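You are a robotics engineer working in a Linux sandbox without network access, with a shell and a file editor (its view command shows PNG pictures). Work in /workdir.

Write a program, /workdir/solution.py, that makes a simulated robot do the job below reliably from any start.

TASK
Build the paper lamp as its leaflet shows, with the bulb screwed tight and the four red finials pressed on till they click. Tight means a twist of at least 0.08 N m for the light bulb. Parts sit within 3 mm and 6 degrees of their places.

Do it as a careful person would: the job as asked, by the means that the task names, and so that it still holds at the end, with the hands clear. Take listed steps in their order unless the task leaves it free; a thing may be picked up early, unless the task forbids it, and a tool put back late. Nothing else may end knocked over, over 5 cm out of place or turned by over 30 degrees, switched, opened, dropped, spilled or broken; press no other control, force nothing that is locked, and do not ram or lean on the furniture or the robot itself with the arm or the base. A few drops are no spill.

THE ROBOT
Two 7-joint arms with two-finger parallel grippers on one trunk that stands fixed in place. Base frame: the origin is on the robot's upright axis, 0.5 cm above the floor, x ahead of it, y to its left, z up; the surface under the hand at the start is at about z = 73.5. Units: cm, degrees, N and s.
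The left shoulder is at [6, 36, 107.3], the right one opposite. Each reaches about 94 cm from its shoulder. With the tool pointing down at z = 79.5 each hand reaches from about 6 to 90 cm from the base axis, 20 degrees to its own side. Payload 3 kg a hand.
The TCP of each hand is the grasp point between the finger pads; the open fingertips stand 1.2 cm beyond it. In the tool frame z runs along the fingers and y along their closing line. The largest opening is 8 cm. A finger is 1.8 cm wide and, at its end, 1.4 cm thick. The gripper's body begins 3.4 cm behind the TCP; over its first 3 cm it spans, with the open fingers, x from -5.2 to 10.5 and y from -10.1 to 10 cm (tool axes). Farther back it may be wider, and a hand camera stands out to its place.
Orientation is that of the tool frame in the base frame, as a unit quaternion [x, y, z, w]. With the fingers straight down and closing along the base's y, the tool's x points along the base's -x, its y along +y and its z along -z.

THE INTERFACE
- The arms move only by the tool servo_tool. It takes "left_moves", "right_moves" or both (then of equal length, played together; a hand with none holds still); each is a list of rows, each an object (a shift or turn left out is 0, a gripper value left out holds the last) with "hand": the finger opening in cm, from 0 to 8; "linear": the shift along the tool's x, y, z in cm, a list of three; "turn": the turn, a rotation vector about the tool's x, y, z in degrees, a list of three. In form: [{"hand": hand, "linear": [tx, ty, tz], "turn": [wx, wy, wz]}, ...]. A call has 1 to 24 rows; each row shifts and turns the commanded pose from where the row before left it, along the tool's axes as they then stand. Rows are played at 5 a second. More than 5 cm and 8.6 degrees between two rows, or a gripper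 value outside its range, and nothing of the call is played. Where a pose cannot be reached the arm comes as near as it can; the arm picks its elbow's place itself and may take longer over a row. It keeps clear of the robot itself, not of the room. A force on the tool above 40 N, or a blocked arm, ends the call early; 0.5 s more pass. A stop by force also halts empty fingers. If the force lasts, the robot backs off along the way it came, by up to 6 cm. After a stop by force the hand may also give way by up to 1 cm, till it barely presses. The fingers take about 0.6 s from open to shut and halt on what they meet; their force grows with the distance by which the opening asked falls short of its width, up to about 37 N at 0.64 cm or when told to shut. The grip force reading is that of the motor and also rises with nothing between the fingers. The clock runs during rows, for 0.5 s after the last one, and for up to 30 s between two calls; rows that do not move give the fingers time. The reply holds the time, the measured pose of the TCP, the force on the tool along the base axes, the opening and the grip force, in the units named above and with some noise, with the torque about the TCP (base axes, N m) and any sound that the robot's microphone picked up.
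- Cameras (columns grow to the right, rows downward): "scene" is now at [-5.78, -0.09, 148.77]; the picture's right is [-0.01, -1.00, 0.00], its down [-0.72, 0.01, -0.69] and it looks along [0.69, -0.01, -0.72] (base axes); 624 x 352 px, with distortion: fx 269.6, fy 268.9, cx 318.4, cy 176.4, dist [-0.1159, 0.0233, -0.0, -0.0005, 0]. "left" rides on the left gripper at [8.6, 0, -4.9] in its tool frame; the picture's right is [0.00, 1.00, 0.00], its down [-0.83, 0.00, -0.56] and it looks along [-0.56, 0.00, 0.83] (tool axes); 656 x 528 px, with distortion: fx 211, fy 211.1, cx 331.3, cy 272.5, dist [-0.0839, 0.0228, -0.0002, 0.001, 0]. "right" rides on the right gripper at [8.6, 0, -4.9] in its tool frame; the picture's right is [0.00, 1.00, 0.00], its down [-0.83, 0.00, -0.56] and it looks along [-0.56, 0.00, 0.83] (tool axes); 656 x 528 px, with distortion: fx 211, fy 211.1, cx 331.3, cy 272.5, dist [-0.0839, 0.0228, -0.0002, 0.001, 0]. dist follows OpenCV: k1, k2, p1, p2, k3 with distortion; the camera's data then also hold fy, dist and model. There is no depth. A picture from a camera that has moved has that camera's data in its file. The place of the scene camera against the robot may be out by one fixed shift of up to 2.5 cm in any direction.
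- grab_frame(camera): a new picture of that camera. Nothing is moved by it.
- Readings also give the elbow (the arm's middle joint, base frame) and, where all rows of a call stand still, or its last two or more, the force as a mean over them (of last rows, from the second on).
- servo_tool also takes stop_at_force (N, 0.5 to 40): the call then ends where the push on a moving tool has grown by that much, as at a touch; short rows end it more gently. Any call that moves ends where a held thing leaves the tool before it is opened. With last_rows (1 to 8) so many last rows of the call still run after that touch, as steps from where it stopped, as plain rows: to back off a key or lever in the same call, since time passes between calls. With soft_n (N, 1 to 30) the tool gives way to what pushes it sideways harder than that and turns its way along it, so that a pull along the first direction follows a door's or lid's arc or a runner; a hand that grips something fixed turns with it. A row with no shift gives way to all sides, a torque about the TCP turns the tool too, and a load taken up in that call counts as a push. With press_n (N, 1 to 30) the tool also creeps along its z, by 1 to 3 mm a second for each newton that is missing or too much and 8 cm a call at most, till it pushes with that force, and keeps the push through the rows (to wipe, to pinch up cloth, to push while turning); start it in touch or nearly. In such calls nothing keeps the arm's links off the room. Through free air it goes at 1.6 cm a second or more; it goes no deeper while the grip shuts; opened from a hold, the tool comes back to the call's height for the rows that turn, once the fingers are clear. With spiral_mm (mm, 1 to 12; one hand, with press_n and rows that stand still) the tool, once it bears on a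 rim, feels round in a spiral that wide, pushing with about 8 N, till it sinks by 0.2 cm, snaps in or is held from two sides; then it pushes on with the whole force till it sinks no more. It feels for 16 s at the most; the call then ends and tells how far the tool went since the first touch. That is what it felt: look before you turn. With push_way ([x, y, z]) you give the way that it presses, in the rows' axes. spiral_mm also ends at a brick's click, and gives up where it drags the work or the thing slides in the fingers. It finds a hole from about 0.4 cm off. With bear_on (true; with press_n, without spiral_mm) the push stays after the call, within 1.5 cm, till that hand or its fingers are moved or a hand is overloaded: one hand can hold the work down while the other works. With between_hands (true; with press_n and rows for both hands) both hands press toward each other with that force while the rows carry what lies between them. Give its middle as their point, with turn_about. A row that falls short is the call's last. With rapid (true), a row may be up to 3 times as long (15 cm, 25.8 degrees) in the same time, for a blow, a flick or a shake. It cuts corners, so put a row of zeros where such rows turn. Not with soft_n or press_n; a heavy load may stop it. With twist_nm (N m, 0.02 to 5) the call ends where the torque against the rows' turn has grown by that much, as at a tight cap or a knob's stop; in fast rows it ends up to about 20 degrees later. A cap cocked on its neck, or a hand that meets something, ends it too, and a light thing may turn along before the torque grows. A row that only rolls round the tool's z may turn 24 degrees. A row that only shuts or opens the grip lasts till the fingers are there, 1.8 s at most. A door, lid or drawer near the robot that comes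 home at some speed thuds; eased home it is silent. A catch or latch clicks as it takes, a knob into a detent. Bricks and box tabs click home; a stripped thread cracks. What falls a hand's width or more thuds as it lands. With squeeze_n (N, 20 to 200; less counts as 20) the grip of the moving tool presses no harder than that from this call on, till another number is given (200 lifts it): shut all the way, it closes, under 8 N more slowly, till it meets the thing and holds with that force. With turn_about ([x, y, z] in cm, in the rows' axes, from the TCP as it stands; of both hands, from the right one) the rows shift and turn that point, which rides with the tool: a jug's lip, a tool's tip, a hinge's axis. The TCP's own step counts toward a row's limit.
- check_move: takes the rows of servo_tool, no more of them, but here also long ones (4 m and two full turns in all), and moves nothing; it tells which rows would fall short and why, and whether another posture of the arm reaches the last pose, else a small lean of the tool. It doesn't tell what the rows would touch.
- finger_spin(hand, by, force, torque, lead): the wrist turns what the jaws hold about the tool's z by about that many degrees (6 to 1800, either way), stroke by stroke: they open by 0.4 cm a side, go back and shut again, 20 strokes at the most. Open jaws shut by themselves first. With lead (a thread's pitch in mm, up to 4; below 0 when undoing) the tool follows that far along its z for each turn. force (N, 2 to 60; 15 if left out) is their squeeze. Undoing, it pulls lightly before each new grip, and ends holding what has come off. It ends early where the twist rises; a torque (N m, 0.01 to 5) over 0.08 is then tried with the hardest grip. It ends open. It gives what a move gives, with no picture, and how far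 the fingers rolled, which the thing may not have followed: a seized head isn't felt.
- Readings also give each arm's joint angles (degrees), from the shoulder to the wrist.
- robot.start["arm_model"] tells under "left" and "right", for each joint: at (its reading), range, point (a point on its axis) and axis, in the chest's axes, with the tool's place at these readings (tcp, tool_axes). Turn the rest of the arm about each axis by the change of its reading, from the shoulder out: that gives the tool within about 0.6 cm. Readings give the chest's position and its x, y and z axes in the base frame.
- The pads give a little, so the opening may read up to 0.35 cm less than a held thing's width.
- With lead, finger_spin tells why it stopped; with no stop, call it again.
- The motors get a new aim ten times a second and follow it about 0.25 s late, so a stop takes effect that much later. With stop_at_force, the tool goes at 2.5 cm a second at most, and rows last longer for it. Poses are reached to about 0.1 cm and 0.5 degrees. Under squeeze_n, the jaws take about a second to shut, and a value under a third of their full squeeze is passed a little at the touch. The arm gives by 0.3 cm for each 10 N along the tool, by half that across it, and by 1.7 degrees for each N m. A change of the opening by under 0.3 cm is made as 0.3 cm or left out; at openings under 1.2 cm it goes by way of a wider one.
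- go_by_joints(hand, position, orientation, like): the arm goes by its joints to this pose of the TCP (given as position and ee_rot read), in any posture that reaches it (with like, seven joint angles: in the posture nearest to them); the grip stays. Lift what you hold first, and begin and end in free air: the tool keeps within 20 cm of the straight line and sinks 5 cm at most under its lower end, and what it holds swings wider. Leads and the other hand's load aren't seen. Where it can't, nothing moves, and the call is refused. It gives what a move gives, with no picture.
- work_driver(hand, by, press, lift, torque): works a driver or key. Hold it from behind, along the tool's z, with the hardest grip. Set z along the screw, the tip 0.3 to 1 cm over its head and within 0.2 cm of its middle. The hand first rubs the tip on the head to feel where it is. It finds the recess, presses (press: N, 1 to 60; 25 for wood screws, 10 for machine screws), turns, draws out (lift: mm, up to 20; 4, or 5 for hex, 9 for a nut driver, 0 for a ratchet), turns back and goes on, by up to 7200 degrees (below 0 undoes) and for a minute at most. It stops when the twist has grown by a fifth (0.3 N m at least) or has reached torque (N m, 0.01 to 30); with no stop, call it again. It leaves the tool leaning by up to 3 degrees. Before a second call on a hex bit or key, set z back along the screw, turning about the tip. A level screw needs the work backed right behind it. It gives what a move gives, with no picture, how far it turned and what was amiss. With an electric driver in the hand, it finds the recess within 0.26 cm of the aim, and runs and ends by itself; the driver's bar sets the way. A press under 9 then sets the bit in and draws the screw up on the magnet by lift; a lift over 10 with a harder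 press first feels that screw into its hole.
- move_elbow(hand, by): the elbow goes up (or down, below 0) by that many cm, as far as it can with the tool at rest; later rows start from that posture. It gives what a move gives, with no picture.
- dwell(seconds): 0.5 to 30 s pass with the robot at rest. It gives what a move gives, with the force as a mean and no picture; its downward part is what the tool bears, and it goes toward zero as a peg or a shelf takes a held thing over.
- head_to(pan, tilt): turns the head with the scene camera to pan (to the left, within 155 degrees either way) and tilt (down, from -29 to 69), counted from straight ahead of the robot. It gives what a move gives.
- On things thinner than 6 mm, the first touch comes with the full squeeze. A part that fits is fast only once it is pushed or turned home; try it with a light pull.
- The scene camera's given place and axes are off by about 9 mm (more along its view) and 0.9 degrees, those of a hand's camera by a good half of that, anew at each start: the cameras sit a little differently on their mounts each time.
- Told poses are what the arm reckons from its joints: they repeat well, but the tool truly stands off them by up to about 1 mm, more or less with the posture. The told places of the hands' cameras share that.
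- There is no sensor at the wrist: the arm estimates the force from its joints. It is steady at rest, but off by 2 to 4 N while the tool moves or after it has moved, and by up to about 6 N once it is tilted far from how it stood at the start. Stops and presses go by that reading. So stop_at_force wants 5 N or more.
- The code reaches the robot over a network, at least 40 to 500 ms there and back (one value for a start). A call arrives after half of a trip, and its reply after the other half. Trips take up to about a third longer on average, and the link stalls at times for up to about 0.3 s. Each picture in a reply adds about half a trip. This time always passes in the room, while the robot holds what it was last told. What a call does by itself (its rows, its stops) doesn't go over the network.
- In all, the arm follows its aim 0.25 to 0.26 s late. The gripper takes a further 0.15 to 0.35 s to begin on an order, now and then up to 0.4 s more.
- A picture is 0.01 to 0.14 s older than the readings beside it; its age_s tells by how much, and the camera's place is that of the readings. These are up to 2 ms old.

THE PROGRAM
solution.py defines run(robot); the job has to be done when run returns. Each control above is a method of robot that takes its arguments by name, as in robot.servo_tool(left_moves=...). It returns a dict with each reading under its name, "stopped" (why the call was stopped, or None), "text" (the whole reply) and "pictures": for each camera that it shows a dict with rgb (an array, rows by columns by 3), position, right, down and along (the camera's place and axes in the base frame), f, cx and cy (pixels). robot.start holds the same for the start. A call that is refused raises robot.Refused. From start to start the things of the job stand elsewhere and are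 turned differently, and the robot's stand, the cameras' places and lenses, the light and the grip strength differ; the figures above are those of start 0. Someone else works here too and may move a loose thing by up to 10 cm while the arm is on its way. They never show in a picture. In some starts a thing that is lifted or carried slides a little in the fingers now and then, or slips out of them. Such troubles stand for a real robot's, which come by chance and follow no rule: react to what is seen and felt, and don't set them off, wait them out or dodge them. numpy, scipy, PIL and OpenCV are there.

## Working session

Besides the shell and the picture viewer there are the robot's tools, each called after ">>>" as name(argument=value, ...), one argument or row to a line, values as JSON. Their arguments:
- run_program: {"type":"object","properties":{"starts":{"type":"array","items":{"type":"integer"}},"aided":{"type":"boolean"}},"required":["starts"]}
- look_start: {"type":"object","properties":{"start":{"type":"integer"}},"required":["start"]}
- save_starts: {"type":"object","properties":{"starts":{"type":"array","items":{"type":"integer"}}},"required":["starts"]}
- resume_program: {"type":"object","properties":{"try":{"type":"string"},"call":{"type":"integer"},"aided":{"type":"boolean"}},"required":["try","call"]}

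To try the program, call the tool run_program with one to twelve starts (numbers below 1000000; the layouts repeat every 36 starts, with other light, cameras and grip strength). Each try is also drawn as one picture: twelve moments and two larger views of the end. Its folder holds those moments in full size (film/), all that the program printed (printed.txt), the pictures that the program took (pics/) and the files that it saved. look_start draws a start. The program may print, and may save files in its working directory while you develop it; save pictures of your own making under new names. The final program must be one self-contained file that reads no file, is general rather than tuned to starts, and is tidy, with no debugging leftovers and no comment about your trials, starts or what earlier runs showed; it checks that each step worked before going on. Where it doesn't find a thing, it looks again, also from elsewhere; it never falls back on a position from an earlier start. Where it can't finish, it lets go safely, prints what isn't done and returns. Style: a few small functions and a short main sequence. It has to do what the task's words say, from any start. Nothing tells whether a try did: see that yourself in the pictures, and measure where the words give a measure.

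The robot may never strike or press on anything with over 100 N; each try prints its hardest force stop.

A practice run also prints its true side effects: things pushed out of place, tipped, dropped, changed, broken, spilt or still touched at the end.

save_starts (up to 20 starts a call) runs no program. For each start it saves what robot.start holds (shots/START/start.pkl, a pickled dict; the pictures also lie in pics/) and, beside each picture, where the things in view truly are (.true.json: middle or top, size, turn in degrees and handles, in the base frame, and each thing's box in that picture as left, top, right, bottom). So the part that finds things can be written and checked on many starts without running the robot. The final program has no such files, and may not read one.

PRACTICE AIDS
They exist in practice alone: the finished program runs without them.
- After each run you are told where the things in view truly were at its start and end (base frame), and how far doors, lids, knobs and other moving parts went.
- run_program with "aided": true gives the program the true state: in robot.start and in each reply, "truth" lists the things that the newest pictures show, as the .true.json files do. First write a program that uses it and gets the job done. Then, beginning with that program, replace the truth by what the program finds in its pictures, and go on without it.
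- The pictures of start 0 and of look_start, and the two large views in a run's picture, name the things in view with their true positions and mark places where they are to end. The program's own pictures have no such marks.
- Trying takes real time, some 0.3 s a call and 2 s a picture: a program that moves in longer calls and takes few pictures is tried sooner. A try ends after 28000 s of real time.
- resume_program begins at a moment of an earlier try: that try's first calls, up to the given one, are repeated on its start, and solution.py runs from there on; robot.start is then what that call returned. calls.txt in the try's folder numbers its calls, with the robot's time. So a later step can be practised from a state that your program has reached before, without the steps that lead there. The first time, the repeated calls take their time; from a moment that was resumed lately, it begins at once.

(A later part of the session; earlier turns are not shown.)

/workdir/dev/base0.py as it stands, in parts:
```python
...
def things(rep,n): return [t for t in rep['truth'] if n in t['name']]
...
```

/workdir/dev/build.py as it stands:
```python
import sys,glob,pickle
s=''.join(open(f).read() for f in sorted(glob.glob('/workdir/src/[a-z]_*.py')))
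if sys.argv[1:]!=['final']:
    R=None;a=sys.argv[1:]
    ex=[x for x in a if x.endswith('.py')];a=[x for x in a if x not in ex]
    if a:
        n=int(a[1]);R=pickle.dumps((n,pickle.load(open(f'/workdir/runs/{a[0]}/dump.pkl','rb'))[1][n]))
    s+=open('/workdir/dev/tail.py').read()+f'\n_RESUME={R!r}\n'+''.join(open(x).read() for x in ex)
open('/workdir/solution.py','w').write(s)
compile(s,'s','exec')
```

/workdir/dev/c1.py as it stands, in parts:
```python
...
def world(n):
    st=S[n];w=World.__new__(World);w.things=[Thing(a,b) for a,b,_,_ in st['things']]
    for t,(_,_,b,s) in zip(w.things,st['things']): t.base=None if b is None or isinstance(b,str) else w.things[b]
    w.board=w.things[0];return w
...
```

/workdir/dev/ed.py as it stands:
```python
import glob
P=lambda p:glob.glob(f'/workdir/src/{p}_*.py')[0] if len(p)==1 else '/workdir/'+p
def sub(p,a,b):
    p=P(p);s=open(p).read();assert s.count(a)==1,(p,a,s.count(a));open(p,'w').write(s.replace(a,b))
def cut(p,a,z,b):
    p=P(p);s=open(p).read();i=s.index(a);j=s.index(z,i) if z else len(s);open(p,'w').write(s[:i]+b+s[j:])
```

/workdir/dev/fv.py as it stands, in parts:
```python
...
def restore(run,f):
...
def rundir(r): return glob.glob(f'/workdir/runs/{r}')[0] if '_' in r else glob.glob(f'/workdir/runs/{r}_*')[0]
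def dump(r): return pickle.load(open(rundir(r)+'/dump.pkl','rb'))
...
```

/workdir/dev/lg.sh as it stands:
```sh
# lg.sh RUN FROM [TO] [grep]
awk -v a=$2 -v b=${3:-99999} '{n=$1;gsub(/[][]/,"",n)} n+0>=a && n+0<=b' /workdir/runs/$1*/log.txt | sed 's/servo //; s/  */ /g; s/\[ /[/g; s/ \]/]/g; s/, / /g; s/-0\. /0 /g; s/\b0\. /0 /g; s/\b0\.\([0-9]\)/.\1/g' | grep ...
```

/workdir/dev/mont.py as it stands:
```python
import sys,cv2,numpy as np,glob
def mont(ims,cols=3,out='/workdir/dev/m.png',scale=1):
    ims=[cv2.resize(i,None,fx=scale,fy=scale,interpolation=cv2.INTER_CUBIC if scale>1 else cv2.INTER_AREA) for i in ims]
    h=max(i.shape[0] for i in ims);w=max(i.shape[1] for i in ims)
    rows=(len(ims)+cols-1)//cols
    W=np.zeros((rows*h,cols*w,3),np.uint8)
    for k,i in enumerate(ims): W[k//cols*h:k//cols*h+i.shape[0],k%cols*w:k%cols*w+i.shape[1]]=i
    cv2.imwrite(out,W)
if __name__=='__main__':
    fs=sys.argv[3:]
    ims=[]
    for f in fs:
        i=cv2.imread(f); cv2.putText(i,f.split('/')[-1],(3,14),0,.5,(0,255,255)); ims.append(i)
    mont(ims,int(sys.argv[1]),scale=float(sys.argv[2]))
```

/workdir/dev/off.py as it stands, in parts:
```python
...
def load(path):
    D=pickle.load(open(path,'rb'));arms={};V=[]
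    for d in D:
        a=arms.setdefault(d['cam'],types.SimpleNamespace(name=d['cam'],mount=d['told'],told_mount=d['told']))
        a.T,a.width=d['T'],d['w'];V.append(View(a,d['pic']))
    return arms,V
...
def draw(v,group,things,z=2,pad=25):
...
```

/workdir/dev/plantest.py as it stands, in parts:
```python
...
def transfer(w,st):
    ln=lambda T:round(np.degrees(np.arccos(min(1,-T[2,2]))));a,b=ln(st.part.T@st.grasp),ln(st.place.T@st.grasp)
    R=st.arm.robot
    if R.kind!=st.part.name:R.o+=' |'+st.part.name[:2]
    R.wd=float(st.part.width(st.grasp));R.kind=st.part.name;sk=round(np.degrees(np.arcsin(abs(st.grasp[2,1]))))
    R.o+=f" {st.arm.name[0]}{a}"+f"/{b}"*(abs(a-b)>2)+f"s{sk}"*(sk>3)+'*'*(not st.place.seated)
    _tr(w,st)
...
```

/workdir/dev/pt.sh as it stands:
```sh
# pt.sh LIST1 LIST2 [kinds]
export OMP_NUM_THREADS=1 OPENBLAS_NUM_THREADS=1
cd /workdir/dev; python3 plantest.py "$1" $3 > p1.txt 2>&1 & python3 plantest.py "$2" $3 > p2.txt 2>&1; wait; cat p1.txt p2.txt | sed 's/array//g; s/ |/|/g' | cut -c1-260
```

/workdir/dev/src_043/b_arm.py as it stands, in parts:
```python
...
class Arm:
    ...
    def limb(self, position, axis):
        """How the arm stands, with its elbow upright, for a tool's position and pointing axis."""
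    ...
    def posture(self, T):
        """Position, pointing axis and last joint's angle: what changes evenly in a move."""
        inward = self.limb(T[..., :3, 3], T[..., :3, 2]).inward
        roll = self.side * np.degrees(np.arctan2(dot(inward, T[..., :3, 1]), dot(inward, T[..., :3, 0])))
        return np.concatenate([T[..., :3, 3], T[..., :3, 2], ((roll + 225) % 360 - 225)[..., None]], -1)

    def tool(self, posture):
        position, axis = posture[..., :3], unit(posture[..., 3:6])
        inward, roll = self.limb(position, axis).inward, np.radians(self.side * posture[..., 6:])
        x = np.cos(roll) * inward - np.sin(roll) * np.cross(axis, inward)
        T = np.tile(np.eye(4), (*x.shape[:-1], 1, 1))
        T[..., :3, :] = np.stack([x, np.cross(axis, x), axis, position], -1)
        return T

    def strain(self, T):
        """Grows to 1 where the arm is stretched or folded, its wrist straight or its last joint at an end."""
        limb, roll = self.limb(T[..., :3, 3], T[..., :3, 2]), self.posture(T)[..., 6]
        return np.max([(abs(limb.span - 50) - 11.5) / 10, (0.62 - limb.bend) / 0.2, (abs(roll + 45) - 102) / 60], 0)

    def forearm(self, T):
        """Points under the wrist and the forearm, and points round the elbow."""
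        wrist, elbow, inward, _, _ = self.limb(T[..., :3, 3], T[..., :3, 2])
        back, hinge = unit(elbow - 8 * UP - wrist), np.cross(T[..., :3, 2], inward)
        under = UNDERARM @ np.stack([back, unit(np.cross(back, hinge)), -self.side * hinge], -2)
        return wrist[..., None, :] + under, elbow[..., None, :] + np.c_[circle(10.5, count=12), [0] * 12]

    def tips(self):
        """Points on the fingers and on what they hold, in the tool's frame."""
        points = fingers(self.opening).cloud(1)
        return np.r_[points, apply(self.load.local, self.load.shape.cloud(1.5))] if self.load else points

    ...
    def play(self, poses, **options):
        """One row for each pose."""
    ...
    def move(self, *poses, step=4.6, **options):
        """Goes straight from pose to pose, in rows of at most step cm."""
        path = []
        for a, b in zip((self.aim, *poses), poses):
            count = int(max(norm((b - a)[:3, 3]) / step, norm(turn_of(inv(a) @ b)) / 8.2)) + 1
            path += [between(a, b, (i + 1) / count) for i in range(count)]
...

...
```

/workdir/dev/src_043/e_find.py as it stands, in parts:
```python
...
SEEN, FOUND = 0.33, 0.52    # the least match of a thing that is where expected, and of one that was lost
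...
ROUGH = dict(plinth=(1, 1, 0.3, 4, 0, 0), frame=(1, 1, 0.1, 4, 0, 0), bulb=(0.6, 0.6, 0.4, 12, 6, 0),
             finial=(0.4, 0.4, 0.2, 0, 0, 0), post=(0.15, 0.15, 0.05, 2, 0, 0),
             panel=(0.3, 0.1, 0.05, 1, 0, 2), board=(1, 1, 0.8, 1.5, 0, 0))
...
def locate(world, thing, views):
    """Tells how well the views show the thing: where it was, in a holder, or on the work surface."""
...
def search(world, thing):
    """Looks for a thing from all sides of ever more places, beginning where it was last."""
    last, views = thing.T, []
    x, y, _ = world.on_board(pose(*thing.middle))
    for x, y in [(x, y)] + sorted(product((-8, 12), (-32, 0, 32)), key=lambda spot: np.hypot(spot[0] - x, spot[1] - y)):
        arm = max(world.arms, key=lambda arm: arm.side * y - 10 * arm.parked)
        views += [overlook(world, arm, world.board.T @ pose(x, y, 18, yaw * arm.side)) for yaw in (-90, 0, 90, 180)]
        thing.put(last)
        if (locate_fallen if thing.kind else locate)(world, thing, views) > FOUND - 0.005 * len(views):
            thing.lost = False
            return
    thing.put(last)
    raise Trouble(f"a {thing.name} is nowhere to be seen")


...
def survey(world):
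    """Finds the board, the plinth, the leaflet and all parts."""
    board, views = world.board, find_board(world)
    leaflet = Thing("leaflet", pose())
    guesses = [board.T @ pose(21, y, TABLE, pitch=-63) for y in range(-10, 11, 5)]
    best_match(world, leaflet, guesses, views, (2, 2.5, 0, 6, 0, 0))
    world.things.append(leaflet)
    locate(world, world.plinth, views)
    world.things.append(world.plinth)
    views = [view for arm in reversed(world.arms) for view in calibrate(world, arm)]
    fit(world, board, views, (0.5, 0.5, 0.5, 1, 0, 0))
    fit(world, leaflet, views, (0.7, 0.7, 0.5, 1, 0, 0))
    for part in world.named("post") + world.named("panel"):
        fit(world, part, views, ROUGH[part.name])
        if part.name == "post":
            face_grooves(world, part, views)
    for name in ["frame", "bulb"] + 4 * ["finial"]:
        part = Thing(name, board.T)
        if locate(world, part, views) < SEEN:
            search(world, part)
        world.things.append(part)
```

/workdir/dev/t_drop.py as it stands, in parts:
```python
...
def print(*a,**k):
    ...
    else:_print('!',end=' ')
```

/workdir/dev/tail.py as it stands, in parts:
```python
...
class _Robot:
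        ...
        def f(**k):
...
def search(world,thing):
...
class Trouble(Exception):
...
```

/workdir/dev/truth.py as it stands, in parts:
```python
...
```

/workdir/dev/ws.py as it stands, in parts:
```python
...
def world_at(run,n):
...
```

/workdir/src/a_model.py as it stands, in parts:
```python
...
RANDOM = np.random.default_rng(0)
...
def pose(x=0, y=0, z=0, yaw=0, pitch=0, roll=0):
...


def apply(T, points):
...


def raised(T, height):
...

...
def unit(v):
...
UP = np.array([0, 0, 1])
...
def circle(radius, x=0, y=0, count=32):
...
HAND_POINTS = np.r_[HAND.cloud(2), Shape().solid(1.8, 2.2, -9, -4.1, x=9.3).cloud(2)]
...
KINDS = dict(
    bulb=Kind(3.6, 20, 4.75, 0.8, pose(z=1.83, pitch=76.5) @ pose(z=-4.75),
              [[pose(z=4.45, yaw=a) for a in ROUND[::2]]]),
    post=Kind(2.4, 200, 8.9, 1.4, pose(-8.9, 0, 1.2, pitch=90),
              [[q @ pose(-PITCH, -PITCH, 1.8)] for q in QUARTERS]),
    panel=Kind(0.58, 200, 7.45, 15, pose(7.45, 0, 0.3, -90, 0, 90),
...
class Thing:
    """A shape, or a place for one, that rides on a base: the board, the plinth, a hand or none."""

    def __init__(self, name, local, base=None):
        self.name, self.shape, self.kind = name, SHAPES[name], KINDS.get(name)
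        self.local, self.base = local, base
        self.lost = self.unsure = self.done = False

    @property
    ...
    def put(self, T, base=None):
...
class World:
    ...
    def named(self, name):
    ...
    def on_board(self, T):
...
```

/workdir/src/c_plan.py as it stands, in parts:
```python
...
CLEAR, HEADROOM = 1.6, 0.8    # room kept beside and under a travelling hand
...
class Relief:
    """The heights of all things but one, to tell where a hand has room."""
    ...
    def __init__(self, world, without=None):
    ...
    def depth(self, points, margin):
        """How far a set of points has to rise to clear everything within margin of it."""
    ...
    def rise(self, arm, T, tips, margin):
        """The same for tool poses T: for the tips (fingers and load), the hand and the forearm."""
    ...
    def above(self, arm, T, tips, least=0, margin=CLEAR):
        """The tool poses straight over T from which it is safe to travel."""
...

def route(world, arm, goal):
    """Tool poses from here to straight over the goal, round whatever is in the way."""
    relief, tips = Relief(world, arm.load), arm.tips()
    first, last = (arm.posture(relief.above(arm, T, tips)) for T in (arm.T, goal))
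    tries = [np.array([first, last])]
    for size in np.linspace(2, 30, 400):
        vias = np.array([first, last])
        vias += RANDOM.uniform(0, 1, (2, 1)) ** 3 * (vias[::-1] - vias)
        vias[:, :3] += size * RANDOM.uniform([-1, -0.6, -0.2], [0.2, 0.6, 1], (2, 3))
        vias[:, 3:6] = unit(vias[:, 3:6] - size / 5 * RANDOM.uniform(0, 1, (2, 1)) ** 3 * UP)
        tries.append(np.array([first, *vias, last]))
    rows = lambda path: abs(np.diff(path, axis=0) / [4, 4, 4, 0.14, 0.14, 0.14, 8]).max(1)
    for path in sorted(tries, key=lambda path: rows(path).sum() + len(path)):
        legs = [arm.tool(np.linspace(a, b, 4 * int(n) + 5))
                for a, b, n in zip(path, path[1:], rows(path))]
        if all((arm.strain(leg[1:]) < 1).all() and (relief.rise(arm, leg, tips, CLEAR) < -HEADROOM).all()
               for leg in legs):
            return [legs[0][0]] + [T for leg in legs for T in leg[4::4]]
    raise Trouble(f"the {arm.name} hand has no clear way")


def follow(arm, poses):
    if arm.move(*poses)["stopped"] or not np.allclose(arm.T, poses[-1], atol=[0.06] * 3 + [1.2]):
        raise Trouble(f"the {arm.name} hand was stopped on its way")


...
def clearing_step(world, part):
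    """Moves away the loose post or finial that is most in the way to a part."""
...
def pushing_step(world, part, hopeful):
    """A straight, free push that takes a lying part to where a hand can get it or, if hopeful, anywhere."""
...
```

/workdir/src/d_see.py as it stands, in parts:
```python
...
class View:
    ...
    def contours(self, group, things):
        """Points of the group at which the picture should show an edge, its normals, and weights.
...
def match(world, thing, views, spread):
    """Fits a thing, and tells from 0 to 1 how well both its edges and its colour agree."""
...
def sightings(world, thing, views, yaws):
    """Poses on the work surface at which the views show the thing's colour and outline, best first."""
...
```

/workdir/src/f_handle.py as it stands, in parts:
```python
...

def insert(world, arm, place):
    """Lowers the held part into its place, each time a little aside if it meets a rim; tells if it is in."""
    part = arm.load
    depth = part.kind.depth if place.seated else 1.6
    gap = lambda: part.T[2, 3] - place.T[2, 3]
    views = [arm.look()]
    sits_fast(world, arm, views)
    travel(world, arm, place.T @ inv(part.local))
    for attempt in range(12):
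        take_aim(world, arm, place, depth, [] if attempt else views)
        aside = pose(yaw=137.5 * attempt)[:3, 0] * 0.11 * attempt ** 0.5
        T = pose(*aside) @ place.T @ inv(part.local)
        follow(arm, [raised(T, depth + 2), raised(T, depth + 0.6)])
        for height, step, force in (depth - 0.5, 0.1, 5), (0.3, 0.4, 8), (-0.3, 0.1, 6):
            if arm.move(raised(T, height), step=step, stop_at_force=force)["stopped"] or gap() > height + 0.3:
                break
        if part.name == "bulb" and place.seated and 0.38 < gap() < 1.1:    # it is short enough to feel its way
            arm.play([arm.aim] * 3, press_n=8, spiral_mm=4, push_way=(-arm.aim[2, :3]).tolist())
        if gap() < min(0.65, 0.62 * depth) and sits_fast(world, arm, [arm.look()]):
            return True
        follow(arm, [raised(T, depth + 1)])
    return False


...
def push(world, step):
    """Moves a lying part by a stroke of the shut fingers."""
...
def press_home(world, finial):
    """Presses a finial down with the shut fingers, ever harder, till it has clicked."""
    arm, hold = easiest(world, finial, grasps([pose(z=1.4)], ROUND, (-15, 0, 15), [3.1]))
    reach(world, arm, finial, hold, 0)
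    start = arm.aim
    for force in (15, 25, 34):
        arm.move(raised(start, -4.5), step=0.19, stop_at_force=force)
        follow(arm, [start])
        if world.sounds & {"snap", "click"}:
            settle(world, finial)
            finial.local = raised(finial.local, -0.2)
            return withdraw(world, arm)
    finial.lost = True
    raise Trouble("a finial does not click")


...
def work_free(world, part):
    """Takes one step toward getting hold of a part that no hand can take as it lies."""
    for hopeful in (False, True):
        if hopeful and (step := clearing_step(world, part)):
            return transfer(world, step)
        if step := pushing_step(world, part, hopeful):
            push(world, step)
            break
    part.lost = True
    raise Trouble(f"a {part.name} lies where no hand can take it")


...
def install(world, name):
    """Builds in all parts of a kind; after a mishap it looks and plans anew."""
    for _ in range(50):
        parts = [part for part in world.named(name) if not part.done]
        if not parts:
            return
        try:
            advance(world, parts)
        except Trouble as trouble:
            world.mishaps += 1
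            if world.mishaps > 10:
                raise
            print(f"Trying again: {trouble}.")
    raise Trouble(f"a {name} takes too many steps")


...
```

```bash
cd /workdir && cat dev/ws.py dev/off.py | head -70; sed -n '133p;267p;395p' runs/045_start188/calls.txt | cut -c1-600; grep -c . runs/045_start188/calls.txt; ls runs/045_start188 | grep -v jpg; ls runs/045_start188/pics | head -3
```

```text
"""the program's world at a call of a run, with a kinematic robot"""
from plantest import *
SHAPES['wall']=SHAPES['room']
def world_at(run,n):
    d=glob.glob(f'/workdir/runs/{run}')[0];s=int(d.split('start')[1])
    F,S=pickle.load(open(d+'/dump.pkl','rb'));R=Fake();R.start=pickle.load(open(f'/workdir/shots/{s%36}/start.pkl','rb'));w=World(R);R.init(w);R.o=run;R.kind=None
    w.things=[Thing(a,b) for a,b,_,_ in S[n]['things']];A={a.name:a for a in w.arms}
    for t,(_,_,b,seat) in zip(w.things,S[n]['things']): t.base=None if b is None else A.get(b) or w.things[b];t.lost,t.done=seat[:2]
    w.board,w.plinth=w.named('board')[0],w.named('plinth')[0]
    V={v['pic']['id']:v for f in F for v in f['views']}
    for a,dd in zip(w.arms,S[n]['arms']):
        vars(a).update(dd);a.load=next((t for t in w.things if t.base is a),None)
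        I=[i for i in V if i<=n and V[i]['cam']==a.name];T=V[max(I)]['T'] if I else pose(45,42*a.side,108)@DOWN
        a.reading[a.name+'_position']=T[:3,3];a.reading[a.name+'_ee_rot']=Rotation.from_matrix(T[:3,:3]).as_quat();a.aim=R.T[a.name]=T
    return w,R,F,S
import sys,time,types,pickle,glob
sys.path.insert(0,'/workdir/dev')
from truth import truth
from mont import mont
exec(''.join(open(f).read() for f in sorted(glob.glob('/workdir/src/[a-z]_*.py'))))
np.set_printoptions(precision=2,suppress=True,linewidth=220)
def load(path):
    D=pickle.load(open(path,'rb'));arms={};V=[]
    for d in D:
        a=arms.setdefault(d['cam'],types.SimpleNamespace(name=d['cam'],mount=d['told'],told_mount=d['told']))
        a.T,a.width=d['T'],d['w'];V.append(View(a,d['pic']))
    return arms,V
def xyz(T): return np.r_[T[:3,3],Rotation.from_matrix(T[:3,:3]).as_euler('ZYX',degrees=True)]
def draw(v,group,things,z=2,pad=25):
    P,n,_=v.contours(group,things);uv=v.pixels(P)
    if not len(uv): uv=np.array([[0,0],[655,527.]])
    lo=np.clip(uv.min(0)-pad,0,[600,480]).astype(int);hi=np.clip(uv.max(0)+pad,20,[656,528]).astype(int)
    if z>20: z=z/max(hi-lo)
    im=cv2.resize((255*(np.asarray(v.picture['rgb'])[lo[1]:hi[1],lo[0]:hi[0],::-1]/255)**.7).astype(np.uint8),None,fx=z,fy=z,interpolation=cv2.INTER_CUBIC)
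    for p in ((uv-lo+.5)*z-.5): cv2.circle(im,(int(round(p[0])),int(round(p[1]))),1,(0,255,0),-1)
    return im
133 318.0 s servo_tool
267 567.2 s servo_tool
395 848.4 s servo_tool
1115
calls.txt
dump.pkl
film
film.png
log.txt
pics
printed.txt
solution.py
000_left.json
000_left.png
000_right.json
```

```bash
cd /workdir/dev && cat > q.py <<'E'
from ws import *
from fv import restore,rundir
for n,m in((131,133),(265,267),(394,395)):
    w,R,F,S=world_at('045_start188',n+1)
    a=w.arms[0]
    V={v['pic']['id']:v for f in F for v in f['views']}
    T=V[min(i for i in V if i>m)]['T'];l=a.limb(T[:3,3],T[:3,2])
    print(m,T[:3,3],'axis',T[:3,2],'y',T[:3,1],'x',T[:3,0],'wrist',l.wrist,'elbow',l.elbow,'strain',a.strain(T),'right',w.arms[1].T[:3,3],w.arms[1].limb(w.arms[1].T[:3,3],w.arms[1].T[:3,2])[:2])
run=rundir('045_start204');F,S=pickle.load(open(run+'/dump.pkl','rb'))
w,t,V=restore(run,F[65]);w.things.remove(t)
print(locate(w,t,V),t.T[:3,3]);print([T[:3,3] for T in sightings(w,t,V,[0])])
for g in (pose(75.7,-46.7,75.15),):
    t.put(g);print(match(w,t,V,ROUGH['finial']),t.T[:3,3])
ims=[draw(v,[t],w.things,200,18) for v in V if len(v.contours([t],w.things)[0])>5];mont(ims,6)
E
python3 q.py; sh lg.sh 045_start188 264 267; sh lg.sh 045_start188 393 395
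```

```text
133 [ 40.17 -31.96  93.3 ] axis [ 0.68  0.2  -0.7 ] y [ 0.29 -0.96  0.01] x [0.67 0.21 0.71] wrist [ 25.8  -27.57 110.03] elbow [ 14.67   8.15 122.08] strain 0.5133946581608442 right [ 64.46 -46.53 100.37] (array([ 55.77, -44.97, 121.05]), array([ 20.26, -38.57, 136.62]))
267 [ 38.56 -32.62  91.05] axis [ 0.73  0.21 -0.65] y [ 0.25 -0.97 -0.03] x [0.64 0.15 0.76] wrist [ 23.58 -28.53 107.33] elbow [ 13.85   7.17 120.58] strain 0.5382006276259034 right [ 64.46 -46.53 100.37] (array([ 55.77, -44.97, 121.05]), array([ 20.26, -38.57, 136.62]))
395 [ 37.   -26.83  91.73] axis [ 0.66  0.1  -0.74] y [ 0.14 -0.99 -0.01] x [0.73 0.1  0.67] wrist [ 24.54 -20.56 109.38] elbow [ 13.81  12.17 128.29] strain 0.18168293639573452 right [ 64.46 -46.53 100.37] (array([ 55.77, -44.97, 121.05]), array([ 20.26, -38.57, 136.62]))
0.44641778241836316 [ 75.62 -46.76  75.27]
[array([ 75.37, -46.63,  75.17]), array([ 67.4 , -26.86,  75.17]), array([59.5 , -3.88, 75.17]), array([ 74.67, -23.41,  75.17]), array([66.83,  2.36, 75.17]), array([56.58, -9.02, 75.17])]
0.4360005617252102 [ 75.69 -46.78  75.19]
[264] l t559 11 [59.58 1.07 106.65] F [.8 -1.2 .2] w 2.38 j3 1.7 
[265] l t562 8 [46.13 -11.59 98.52] F [.3 .8 -.9] w 2.38 j3 8.9 
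[266] l t565 11 [40.85 -31.26 79.13] F [-.6 1.0 -1.2] w 2.38 j3 1.3 
[267] l t567 8 [38.55 -32.65 91.06] F [-.2 .0 -.5] w 2.38 j3 4.0 
[267] TROUBLE the left hand was stopped on its way ['transfer' 'insert' 'take_aim' 'go' 'follow']
[393] l t845 17 [38.85 -24.98 92.39] F [.1 1.8 -.8] w 2.38 j3 -19.2 
[394] go_by l t847 0 [38.75 -25.05 92.34] F [-1.8 1.4 -.5] w 2.38 j3 -.3 
[395] l t848 11 [36.99 -26.86 91.78] F [.6 1.0 -.9] w 2.38 j3 -.1 
[395] TROUBLE the left hand was stopped on its way ['transfer' 'insert' 'travel' 'go' 'follow']
```

View /workdir/dev/m.png

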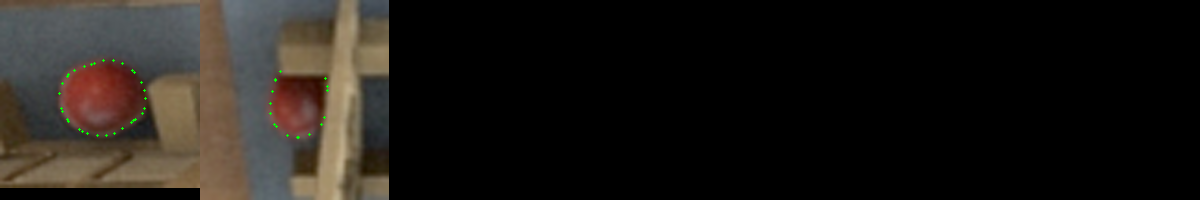

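```bash
cd /workdir/dev && cat > q.py <<'E'
from ws import *
w,R,F,S=world_at('045_start188',131);A={a.name:a for a in w.arms};out=[]
for d in sorted(glob.glob('/workdir/runs/03[016]_*')+glob.glob('/workdir/runs/045_*')):
    F,S=pickle.load(open(d+'/dump.pkl','rb'));V={v['pic']['id']:v for f in F for v in f['views']}
    L=[(norm(l.elbow[:2]),i,l.elbow.round(),l.wrist.round()) for i,v in V.items() for l in [A[v['cam']].limb(v['T'][:3,3],v['T'][:3,2])]]
    out.append((*min(L,key=lambda x:x[0]),d[14:]))
for o in sorted(out,key=lambda x:x[0])[:10]:print(o)
E
python3 q.py | sed 's/array//g'
```

```text
(np.float64(15.598844483147214), 268, ([ 14.,   7., 121.]), ([ 24., -29., 107.]), '045_start188')
(np.float64(16.4879742697628), 239, ([ 15.,   6., 116.]), ([ 26., -27.,  97.]), '030_start8')
(np.float64(20.35631858775288), 97, ([ 15.,  13., 129.]), ([ 25., -10.,  99.]), '031_start110')
(np.float64(20.91857948613095), 95, ([ 20.,   7., 111.]), ([ 35., -26.,  95.]), '030_start12')
(np.float64(21.193364000118073), 270, ([ 17., -12., 127.]), ([ 30.,  15., 101.]), '036_start166')
(np.float64(21.398133254383044), 104, ([ 20.,  -8., 118.]), ([35., 23., 99.]), '045_start208')
(np.float64(21.88458430005731), 93, ([ 21.,   7., 113.]), ([ 37., -25.,  97.]), '045_start192')
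(np.float64(21.984497810594377), 366, ([ 19., -11., 123.]), ([ 35.,  20., 104.]), '036_start172')
(np.float64(24.150668927312985), 101, ([ 21., -11., 122.]), ([ 39.,  17., 102.]), '031_start125')
(np.float64(24.24018068833775), 80, ([ 22., -10., 118.]), ([ 41.,  21., 102.]), '036_start167')
```

```bash
cd /workdir && python3 - <<'E'
import sys;sys.path.insert(0,'dev')
from ed import *
cut('b','        """Grows to 1 where the arm is stretched','    def forearm','''        """Grows to 1 toward the arm's limits: of its span, of the wrist's bend and roll, and at the trunk."""
        limb, roll = self.limb(T[..., :3, 3], T[..., :3, 2]), self.posture(T)[..., 6]
        return np.max([(abs(limb.span - 50) - 11.5) / 10, (0.62 - limb.bend) / 0.2, (abs(roll + 45) - 102) / 60,
                       (24 - norm(limb.elbow[..., :2], axis=-1)) / 4], 0)

''')
cut('c','    for size in np.linspace(2, 30, 400):','        tries.append','''    for size, aside in product(np.linspace(2, 30, 300), ([[1], [1]], [[0], [1]], [[1], [0]])):
        vias = np.array([first, last])
        vias += aside * RANDOM.random((2, 1)) ** 3 * (vias[::-1] - vias)
        vias[:, :2] += aside * RANDOM.uniform([-1, -0.6], [0.2, 0.6], (2, 2)) * size
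        vias[:, 2] += RANDOM.uniform(-0.2, 1, 2) * size
        vias[:, 3:6] = unit(vias[:, 3:6] - aside * RANDOM.random((2, 1)) ** 3 * size / 5 * UP)
''')
sub('f','''def insert(world, arm, place):''','''def feels_in(arm):
    """Feels round for the hole under a short part; if that does not sink in, it may have turned in the hand."""
    reply = arm.play([arm.aim] * 3, press_n=8, spiral_mm=4, push_way=(-arm.aim[2, :3]).tolist())
    return "it sank" in str(reply["stopped"])


def insert(world, arm, place):''')
cut('f','        if part.name == "bulb" and place.seated','        if gap() < min','''        if part.name == "bulb" and place.seated and 0.38 < gap() < 1.1 and not feels_in(arm):
            break
''')
sub('f','''    for force in (15, 25, 34):
        arm.move(raised(start, -4.5), step=0.19, stop_at_force=force)
''','''    for force, slant in (15, 0), (25, 0), (34, 0), (25, 0.6), (25, 0.6):
        arm.move(pose(*RANDOM.choice(circle(slant)), -4.5) @ start, step=0.19, stop_at_force=force)
''')
sub('f','''"""Presses a finial down with the shut fingers, ever harder, till it has clicked."""''','''"""Presses a finial down with the shut fingers, ever harder and then a little aslant, till it clicks."""''')
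sub('e','''        if locate(world, part, views) < SEEN:
            search(world, part)
        world.things.append(part)
''','''        if locate(world, part, views) > SEEN:
            world.things.append(part)
''')
sub('e','"""Finds the board, the plinth, the leaflet and all parts."""','"""Finds the board, the plinth, the leaflet and all parts that are not hidden behind others."""')
sub('e','(-32, 0, 32)','(-36, 0, 36)')
sub('e','''    thing.put(last)
    raise Trouble''','''    thing.put(last)
    world.mishaps += 3
    raise Trouble''')
sub('a','def __init__(self, name, local, base=None):','def __init__(self, name, local, base=None, lost=False):')
sub('a','''        self.local, self.base = local, base
        self.lost = self.unsure = self.done = False
''','''        self.local, self.base, self.lost = local, base, lost
        self.unsure = self.done = False
''')
sub('f','''    for _ in range(50):
        parts =''','''    while len(world.named(name)) < len(KINDS[name].seats):
        world.things.append(Thing(name, world.board.T, lost=True))
    for _ in range(50):
        parts =''')
E
python3 dev/build.py; cat dev/plantest.py | head -80; time sh dev/pt.sh "[8,24]" "[12,26,20]"
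```

```text
"""plantest.py STARTS [kinds]: the program's motions on a kinematic robot with true poses"""
import off
from off import *
from mk import mkworld
import kin
B=pickle.load(open('/workdir/dev/bulbs.pkl','rb'))
class Fake:
    class Refused(Exception):pass
    def init(s,w):
        s.w=w;s.q={a.name:np.array(a.reading[a.name+'_joint angles']) for a in w.arms};s.T={a.name:a.T for a in w.arms};s.width={'left':8,'right':8}
        s.ey=-99;s.lim=99;s.j3=0;s.miss=0;s.rows=0;s.ez=999;s.dev=0;s.n=0
    def reply(s,h,stopped=None,**k):
        T=s.T[h];return {h+'_position':T[:3,3].copy(),h+'_ee_rot':Rotation.from_matrix(T[:3,:3]).as_quat(),h+'_joint angles':s.q[h],h+'_grip_width':s.width[h],h+'_contact_force':[0,0,0],h+'_elbow':kin.fk(h,s.q[h])[1][3],'stopped':stopped,'text':'','heard':'snap',**k}
    def check(s,h):
        T,P,_=kin.fk(h,s.q[h]);s.miss=max(s.miss,norm((T-s.T[h])[:3,3]))
        ey=apply(inv(s.w.board.T),P[2:5])[:,1]
        if ey.max()>max(s.ey,46.5):
            import traceback;s.eo=f" {'>'.join([f.name for f in traceback.extract_stack()][3:-6])}{s.q[h][:3].round()}{ey.round()} tcp{s.w.on_board(s.T[h]).round()} sh{apply(inv(s.w.board.T),P[:1])[0,1]:.0f}".replace('  ',' ')
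        s.ey=max(s.ey,ey.max());s.j3=max(s.j3,abs(s.q[h][2]));s.ez=min(s.ez,P[3,2])
        r=np.array(kin.AM[h]['range']);m=np.minimum(s.q[h]-r[:,0],r[:,1]-s.q[h])
        if (m.min()<0 or s.miss>.3 or s.j3>90) and not hasattr(s,'bad'):
            import traceback;s.bad=1;s.o+=f" !{[f.name for f in traceback.extract_stack()][3:-1]}{s.q[h].round()}{s.T[h][:3,3].round()}{s.T[h][:3,2]}".replace("', '",'>').replace('follow>move>play>call>','').replace('  ',' ');raise KeyboardInterrupt
        if m.min()<s.lim:s.lim=m.min();s.lj=m.argmin()+1
    def servo_tool(s,left_moves=None,right_moves=None,**k):
        h='left' if left_moves else 'right'
        for r in left_moves or right_moves:
            if 'hand' in r: s.width[h]=r['hand'] or s.wd;continue
            D=pose(*r['linear']);D[:3,:3]=Rotation.from_rotvec(r['turn'],degrees=True).as_matrix()
            s.T[h]=s.T[h]@D;s.rows+=1
            if norm(r['linear'])>.15 or norm(r['turn'])>1: s.q[h]=kin.ik(h,s.q[h],s.T[h]);s.check(h)
        return s.reply(h)
    def go_by_joints(s,hand,position,orientation,like):
        q0=s.q[hand];like=np.array(like);s.n+=1
        s.q[hand]=kin.ik(hand,like,s.T[hand],10);s.check(hand)
        s.dev=max(s.dev,norm((kin.fk(hand,(q0+s.q[hand])/2)[0]-s.T[hand])[:3,3]));return s.reply(hand)
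    def finger_spin(s,hand,**k): return s.reply(hand,'the twist at the wrist rose to the torque asked for',**{'fingers rolled':900})
import os
_fit,_fg=off.fit,off.face_grooves
def quiet(s):
    if os.environ.get('SMOKE'):
        pics=pickle.load(open(f'/workdir/shots/{s}/start.pkl','rb'))['pictures']
        def undo(f):
            def g(w,t,V,*a,**k):
                L,M=t.local,V[0].arm.mount;f(w,t,V,*a,**k);t.local,V[0].arm.mount=L,M;return 1.0
            return g
        off.fit,off.face_grooves=undo(_fit),undo(_fg);Arm.look=lambda a:View(a,pics[a.name]);return
    off.fit=lambda *a,**k:1.0;off.face_grooves=lambda *a:None;Arm.look=lambda a:types.SimpleNamespace(arm=a,tool=a.T)
_tr=off.transfer
def transfer(w,st):
    ln=lambda T:round(np.degrees(np.arccos(min(1,-T[2,2]))));a,b=ln(st.part.T@st.grasp),ln(st.place.T@st.grasp)
    R=st.arm.robot
    if R.kind!=st.part.name:R.o+=' |'+st.part.name[:2]
    R.wd=float(st.part.width(st.grasp));R.kind=st.part.name;sk=round(np.degrees(np.arcsin(abs(st.grasp[2,1]))))
    R.o+=f" {st.arm.name[0]}{a}"+f"/{b}"*(abs(a-b)>2)+f"s{sk}"*(sk>3)+'*'*(not st.place.seated)
    _tr(w,st)
off.transfer=transfer
def setup(s):
    R=Fake();w,st=mkworld(s,R);R.init(w);R.o=f'{s}';R.kind=None;quiet(s)
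    w.named('bulb')[0].put(B[s][0]);w.named('leaflet')[0].put(B[s][1])
    for a in w.arms: follow(a,[raised(a.T,112-a.T[2,3]),pose(50,20*a.side,112)@DOWN])
    return w,R
if __name__=='__main__':
  for s in eval(sys.argv[1]):
    w,R=setup(s);t0=time.time()
    if 'su' in (sys.argv[2:]+['su'])[0]:
        try:
            keep=w.things;w.things=[t for t in keep if t.name not in('bulb','frame','finial')]
            for a in w.arms[::-1]:calibrate(w,a)
        except Trouble as e:R.o+=f' FAIL(su:{e})'
        except KeyboardInterrupt:pass
        w.things=keep
    for name in KINDS:
        for k in range(24):
            parts=[t for t in w.things if t.name==name and not t.done]
            try:
                if name[:2] not in (sys.argv[2:]+[name])[0]: raise Trouble('')
                if not parts or hasattr(R,'bad'):break
                advance(w,parts)
            except KeyboardInterrupt:break
            except Trouble as e:
8|po l50/40* l40/50* l60/30*|bu l17* l28/53s20|po l50/40 r10 l0* r40/50 l0* l40/50* r0 r10|pa r10 r0 r0 r0|fr l0|fi r0 r5 r0 r25|| ey47 j23 d0.6 n72 transfer>transfer>reach>travel>go[-5. 49. 17.][44. 43. 47.] tcp[12. 36. 23.] sh36 240s
Traceback (most recent call last):
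  File "/workdir/dev/plantest.py", line 78, in <module>
    advance(w,parts)
    ~~~~~~~^^^^^^^^^
  File "<string>", line 1318, in advance
  File "/workdir/dev/plantest.py", line 55, in transfer
    _tr(w,st)
    ~~~^^^^^^
  File "<string>", line 1228, in transfer
  File "<string>", line 1183, in insert
AttributeError: 'NoneType' object has no attribute 'kind'
12|po l40/50* l60/30*|bu l12/18s20* r36/40|po l50/40 l50/40 l20 l10|pa r20 r10 r0 r0|fr l0|fi r30 r5 l0 r0|| ey47 j29 d0.8 n81 transfer>transfer>reach>travel>go[-8. 52. 8.][43. 43. 47.] tcp[12. 36. 20.] sh39 173s
Traceback (most recent call last):
  File "/workdir/dev/plantest.py", line 78, in <module>
    advance(w,parts)
    ~~~~~~~^^^^^^^^^
  File "<string>", line 1318, in advance
  File "<string>", line 1294, in work_free
  File "<string>", line 1237, in push
  File "<string>", line 1137, in reach
  File "<string>", line 402, in grip
  File "<string>", line 360, in call
  File "/workdir/dev/plantest.py", line 27, in servo_tool
    if 'hand' in r: s.width[h]=r['hand'] or s.wd;continue
                                            ^^^^
AttributeError: 'Fake' object has no attribute 'wd'. Did you mean: 'w'?
real	5m20.318s
user	8m3.331s
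sys	0m17.434s
```

```bash
cd /workdir && python3 - <<'E'
import sys;sys.path.insert(0,'dev')
from ed import *
cut('f','    for hopeful in (False, True):','    part.lost = True\n    raise Trouble(f"a {part.name} lies','''    stroke = part.name != "bulb" and pushing_step(world, part, hopeful=False)    # a bulb would roll on
    if not stroke and (step := clearing_step(world, part)):
        return transfer(world, step)
    if stroke := stroke or pushing_step(world, part, hopeful=True):
        push(world, stroke)
''')
E
tail -12 dev/plantest.py; sed -i 's/            except Trouble as e:$/            except Trouble as e:\n                if str(e):print(s,R.o,e)/' dev/plantest.py; time sh dev/pt.sh "[24]" "[26]"
```

```text
            parts=[t for t in w.things if t.name==name and not t.done]
            try:
                if name[:2] not in (sys.argv[2:]+[name])[0]: raise Trouble('')
                if not parts or hasattr(R,'bad'):break
                advance(w,parts)
            except KeyboardInterrupt:break
            except Trouble as e:
                if str(e):R.o+=f' FAIL({name[:2]}:{str(e)[-14:]} {[w.on_board(p.T)[:2].round() for p in parts]})'
                for p in parts: p.put(seats(w,p)[0][0].T,w.plinth);p.done=True;p.lost=False
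                for a in w.arms:a.load=None
                break
    print(R.o,f'|| ey{R.ey:.0f} j{R.j3:.0f} d{R.dev:.1f} n{R.n}'+getattr(R,'eo','')+f' lim{R.lj}:{R.lim:.0f}'*bool(R.lim<8)+f' miss{R.miss:.1f}'*bool(R.miss>.2),f'{time.time()-t0:.0f}s',flush=True)
24|bu r37/30|po l20 r20 l20 r10 l10 l20|pa r10 r30 r10|fi r25*|pa r10 r0|fr l10|fi r10 r10 r5 r0|| ey48 j21 d0.5 n88 [ 14. -16.  5.][48. 45. 34.] tcp[-22. 31. 37.] sh46 105s
26|po l50/40*|bu l27/53s20|po l50/40 l0 l0 l0|pa r10 r0 r0 r0|fr l10|fi r20 r5 r5 r5|| ey48 j25 d0.4 n41 transfer>transfer>reach>travel>go[-10. 28. -3.][38. 40. 48.] tcp[11. 36. 20.] sh36 88s
real	1m45.942s
user	3m2.456s
sys	0m8.831s
```

```bash
cd /workdir && time sh dev/pt.sh "[24,24,24]" "[20,24,24]" pa
```

```text
24|pa r10 r30 r10|fi r25*|pa r10 r0|| ey48 j16 d0.4 n9 [ 14. -16.  5.][48. 45. 34.] tcp[-22. 31. 37.] sh46 44s
24 24|pa r10 r30 r10|fi r25* the right hand has no clear way
24|pa r10 r30 r10|fi r25* FAIL(pa:s no clear way [([  6., -28.]), ([  6., -33.])])|| ey48 j16 d0.3 n7 [ 14. -16.  5.][48. 45. 34.] tcp[-22. 31. 37.] sh46 34s
24 24|pa r10 r30 r10|fi r25* the right hand has no clear way
24|pa r10 r30 r10|fi r25* FAIL(pa:s no clear way [([  6., -28.]), ([  6., -33.])])|| ey48 j16 d0.2 n7 [ 14. -16.  5.][48. 45. 34.] tcp[-22. 31. 37.] sh46 36s
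20|pa l10 r30 r0* l0 r30|| ey40 j34 d1.1 n10 24s
24 24|pa r10 r30 r10|fi r25* the right hand has no clear way
24|pa r10 r30 r10|fi r25* FAIL(pa:s no clear way [([  6., -28.]), ([  6., -33.])])|| ey48 j15 d0.3 n7 [ 14. -16.  5.][48. 45. 34.] tcp[-22. 31. 37.] sh46 38s
24|pa r10 r30 r10|fi r25*|pa r10 r0|| ey48 j21 d0.6 n6 [ 14. -16.  5.][48. 45. 34.] tcp[-22. 31. 37.] sh46 46s
real	1m54.160s
user	3m27.824s
sys	0m11.582s
```

```bash
cd /workdir/dev && cat > q.py <<'E'
from ws import *
w,R,F,S=world_at('045_start204',545);a=w.arms[1];r=Relief(w,a.load);tips=a.tips();T=a.T
print(w.on_board(T),T[:3,2],T[:3,1])
for h in (0,1,3,6,10,15):
    U=raised(T,h);fo,el=a.forearm(U)
    print(h,round(a.strain(U),2),[round(float(x),1) for x in (r.depth(apply(U,tips),CLEAR),r.depth(apply(U,HAND_POINTS),.2+1.1*CLEAR),r.depth(fo,1.2+1.5*CLEAR)+.6,r.depth(el,CLEAR))])
U=r.above(a,T,tips);print(U[2,3]-T[2,3],r.rise(a,U,tips,CLEAR))
E
python3 q.py
```

```text
[  3.75 -11.37   4.78] [ 0.01  0.42 -0.91] [ 1.   -0.03  0.  ]
0 0.26 [-0.8, -3.1, -1.4, -48.5]
1 0.27 [-1.8, -4.1, -2.4, -49.1]
3 0.28 [-3.8, -6.1, -4.4, -50.2]
6 0.31 [-6.8, -9.1, -7.3, -51.7]
10 0.35 [-10.8, -13.1, -12.4, -53.4]
15 0.39 [-15.8, -18.1, -17.3, -55.2]
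0.012913776521500608 -0.8499999999999943
```

```bash
cd /workdir && python3 - <<'E'
import sys;sys.path.insert(0,'dev')
from ed import *
cut('c','def route(','def follow','''def ways(ends):
    """The straight way between two postures, then ever longer ones; each leg has four postures to a row."""
    paths = [ends]
    for size in np.linspace(2, 30, 400):
        vias = ends + RANDOM.random((2, 1)) ** 3 * (ends[::-1] - ends)
        vias[:, :3] += size * RANDOM.uniform([-1, -0.6, -0.2], [0.2, 0.6, 1], (2, 3))
        vias[:, 3:6] = unit(vias[:, 3:6] - size / 5 * RANDOM.random((2, 1)) ** 3 * UP)
        paths.append(np.array([ends[0], *vias, ends[1]]))
    rows = lambda path: abs(np.diff(path, axis=0) / [4, 4, 4, 0.14, 0.14, 0.14, 8]).max(1)
    for path in sorted(paths, key=lambda path: rows(path).sum() + len(path)):
        yield [np.linspace(a, b, 4 * int(n) + 5) for a, b, n in zip(path, path[1:], rows(path))]


def route(world, arm, goal):
    """Tool poses from here to straight over the goal, round whatever is in the way."""
    relief, tips = Relief(world, arm.load), arm.tips()
    for margin in (CLEAR, 1.5 * CLEAR, 3 * CLEAR):
        for way in ways(arm.posture(relief.above(arm, np.array([arm.T, goal]), tips, margin=margin))):
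            legs = [arm.tool(leg) for leg in way]
            if all((arm.strain(leg[1:]) < 1).all() and (relief.rise(arm, leg, tips, CLEAR) < -HEADROOM).all()
                   for leg in legs):
                return [legs[0][0]] + [T for leg in legs for T in leg[4::4]]
    raise Trouble(f"the {arm.name} hand has no clear way")


''')
E
grep -n "ways" src/*.py | cut -c1-120; time sh dev/pt.sh "[24,24,24]" "[20,24,24]" pa
```

```text
src/a_model.py:4:shapes tell which grasps and ways are clear. Poses are 4 x 4 matrices; units are cm and degrees.
src/c_plan.py:46:def ways(ends):
src/c_plan.py:63:        for way in ways(arm.posture(relief.above(arm, np.array([arm.T, goal]), tips, margin=margin))):
src/d_see.py:55:        points, ways, weights = np.split(lines[self.sees(lines[:, :3], things)], [3, 6], 1)
src/d_see.py:57:        normals = unit(self.pixels(points + 0.01 * ways) - pixels)[:, ::-1] * [1, -1]
src/d_see.py:59:        beside = norm(np.cross(points[i] - points[j], ways[i]), axis=1) > 0.3
src/d_see.py:226:    ways = (view.pixels(apply(T, marks[:, :3] + 0.1 * marks[:, 3:6])) - pixels) @ [1j, -1]
src/d_see.py:227:    distances = maps[1][*at(pixels), np.int32(np.angle(ways ** 2) * 4 / np.pi + 8.5) % 8]
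24|pa r10 r30 r10|fi r25*|pa r10 r0|| ey48 j15 d0.2 n9 [ 14. -16.  5.][48. 45. 34.] tcp[-22. 31. 37.] sh46 41s
24|pa r10 r30 r10|fi r25*|pa r10 r0|| ey48 j20 d0.3 n8 [ 14. -16.  5.][48. 45. 34.] tcp[-22. 31. 37.] sh46 41s
24|pa r10 r30 r10|fi r25*|pa r10 r0|| ey48 j15 d0.3 n9 [ 14. -16.  5.][48. 45. 34.] tcp[-22. 31. 37.] sh46 41s
20|pa l10 r30 r0* l0 r30|| ey40 j32 d0.3 n10 23s
24|pa r10 r30 r10|fi r25*|pa r10 r0|| ey48 j14 d0.3 n9 [ 14. -16.  5.][48. 45. 34.] tcp[-22. 31. 37.] sh46 43s
24|pa r10 r30 r10|fi r25*|pa r10 r0|| ey48 j18 d0.3 n8 [ 14. -16.  5.][48. 45. 34.] tcp[-22. 31. 37.] sh46 42s
real	2m3.763s
user	3m35.296s
sys	0m13.440s
```

```bash
cd /workdir && sed -i 's/^def ways(ends)/def courses(ends)/; s/for way in ways(arm/for way in courses(arm/' src/c_plan.py && python3 dev/build.py && cp -r src dev/src_047
```

```text
(no output)
```

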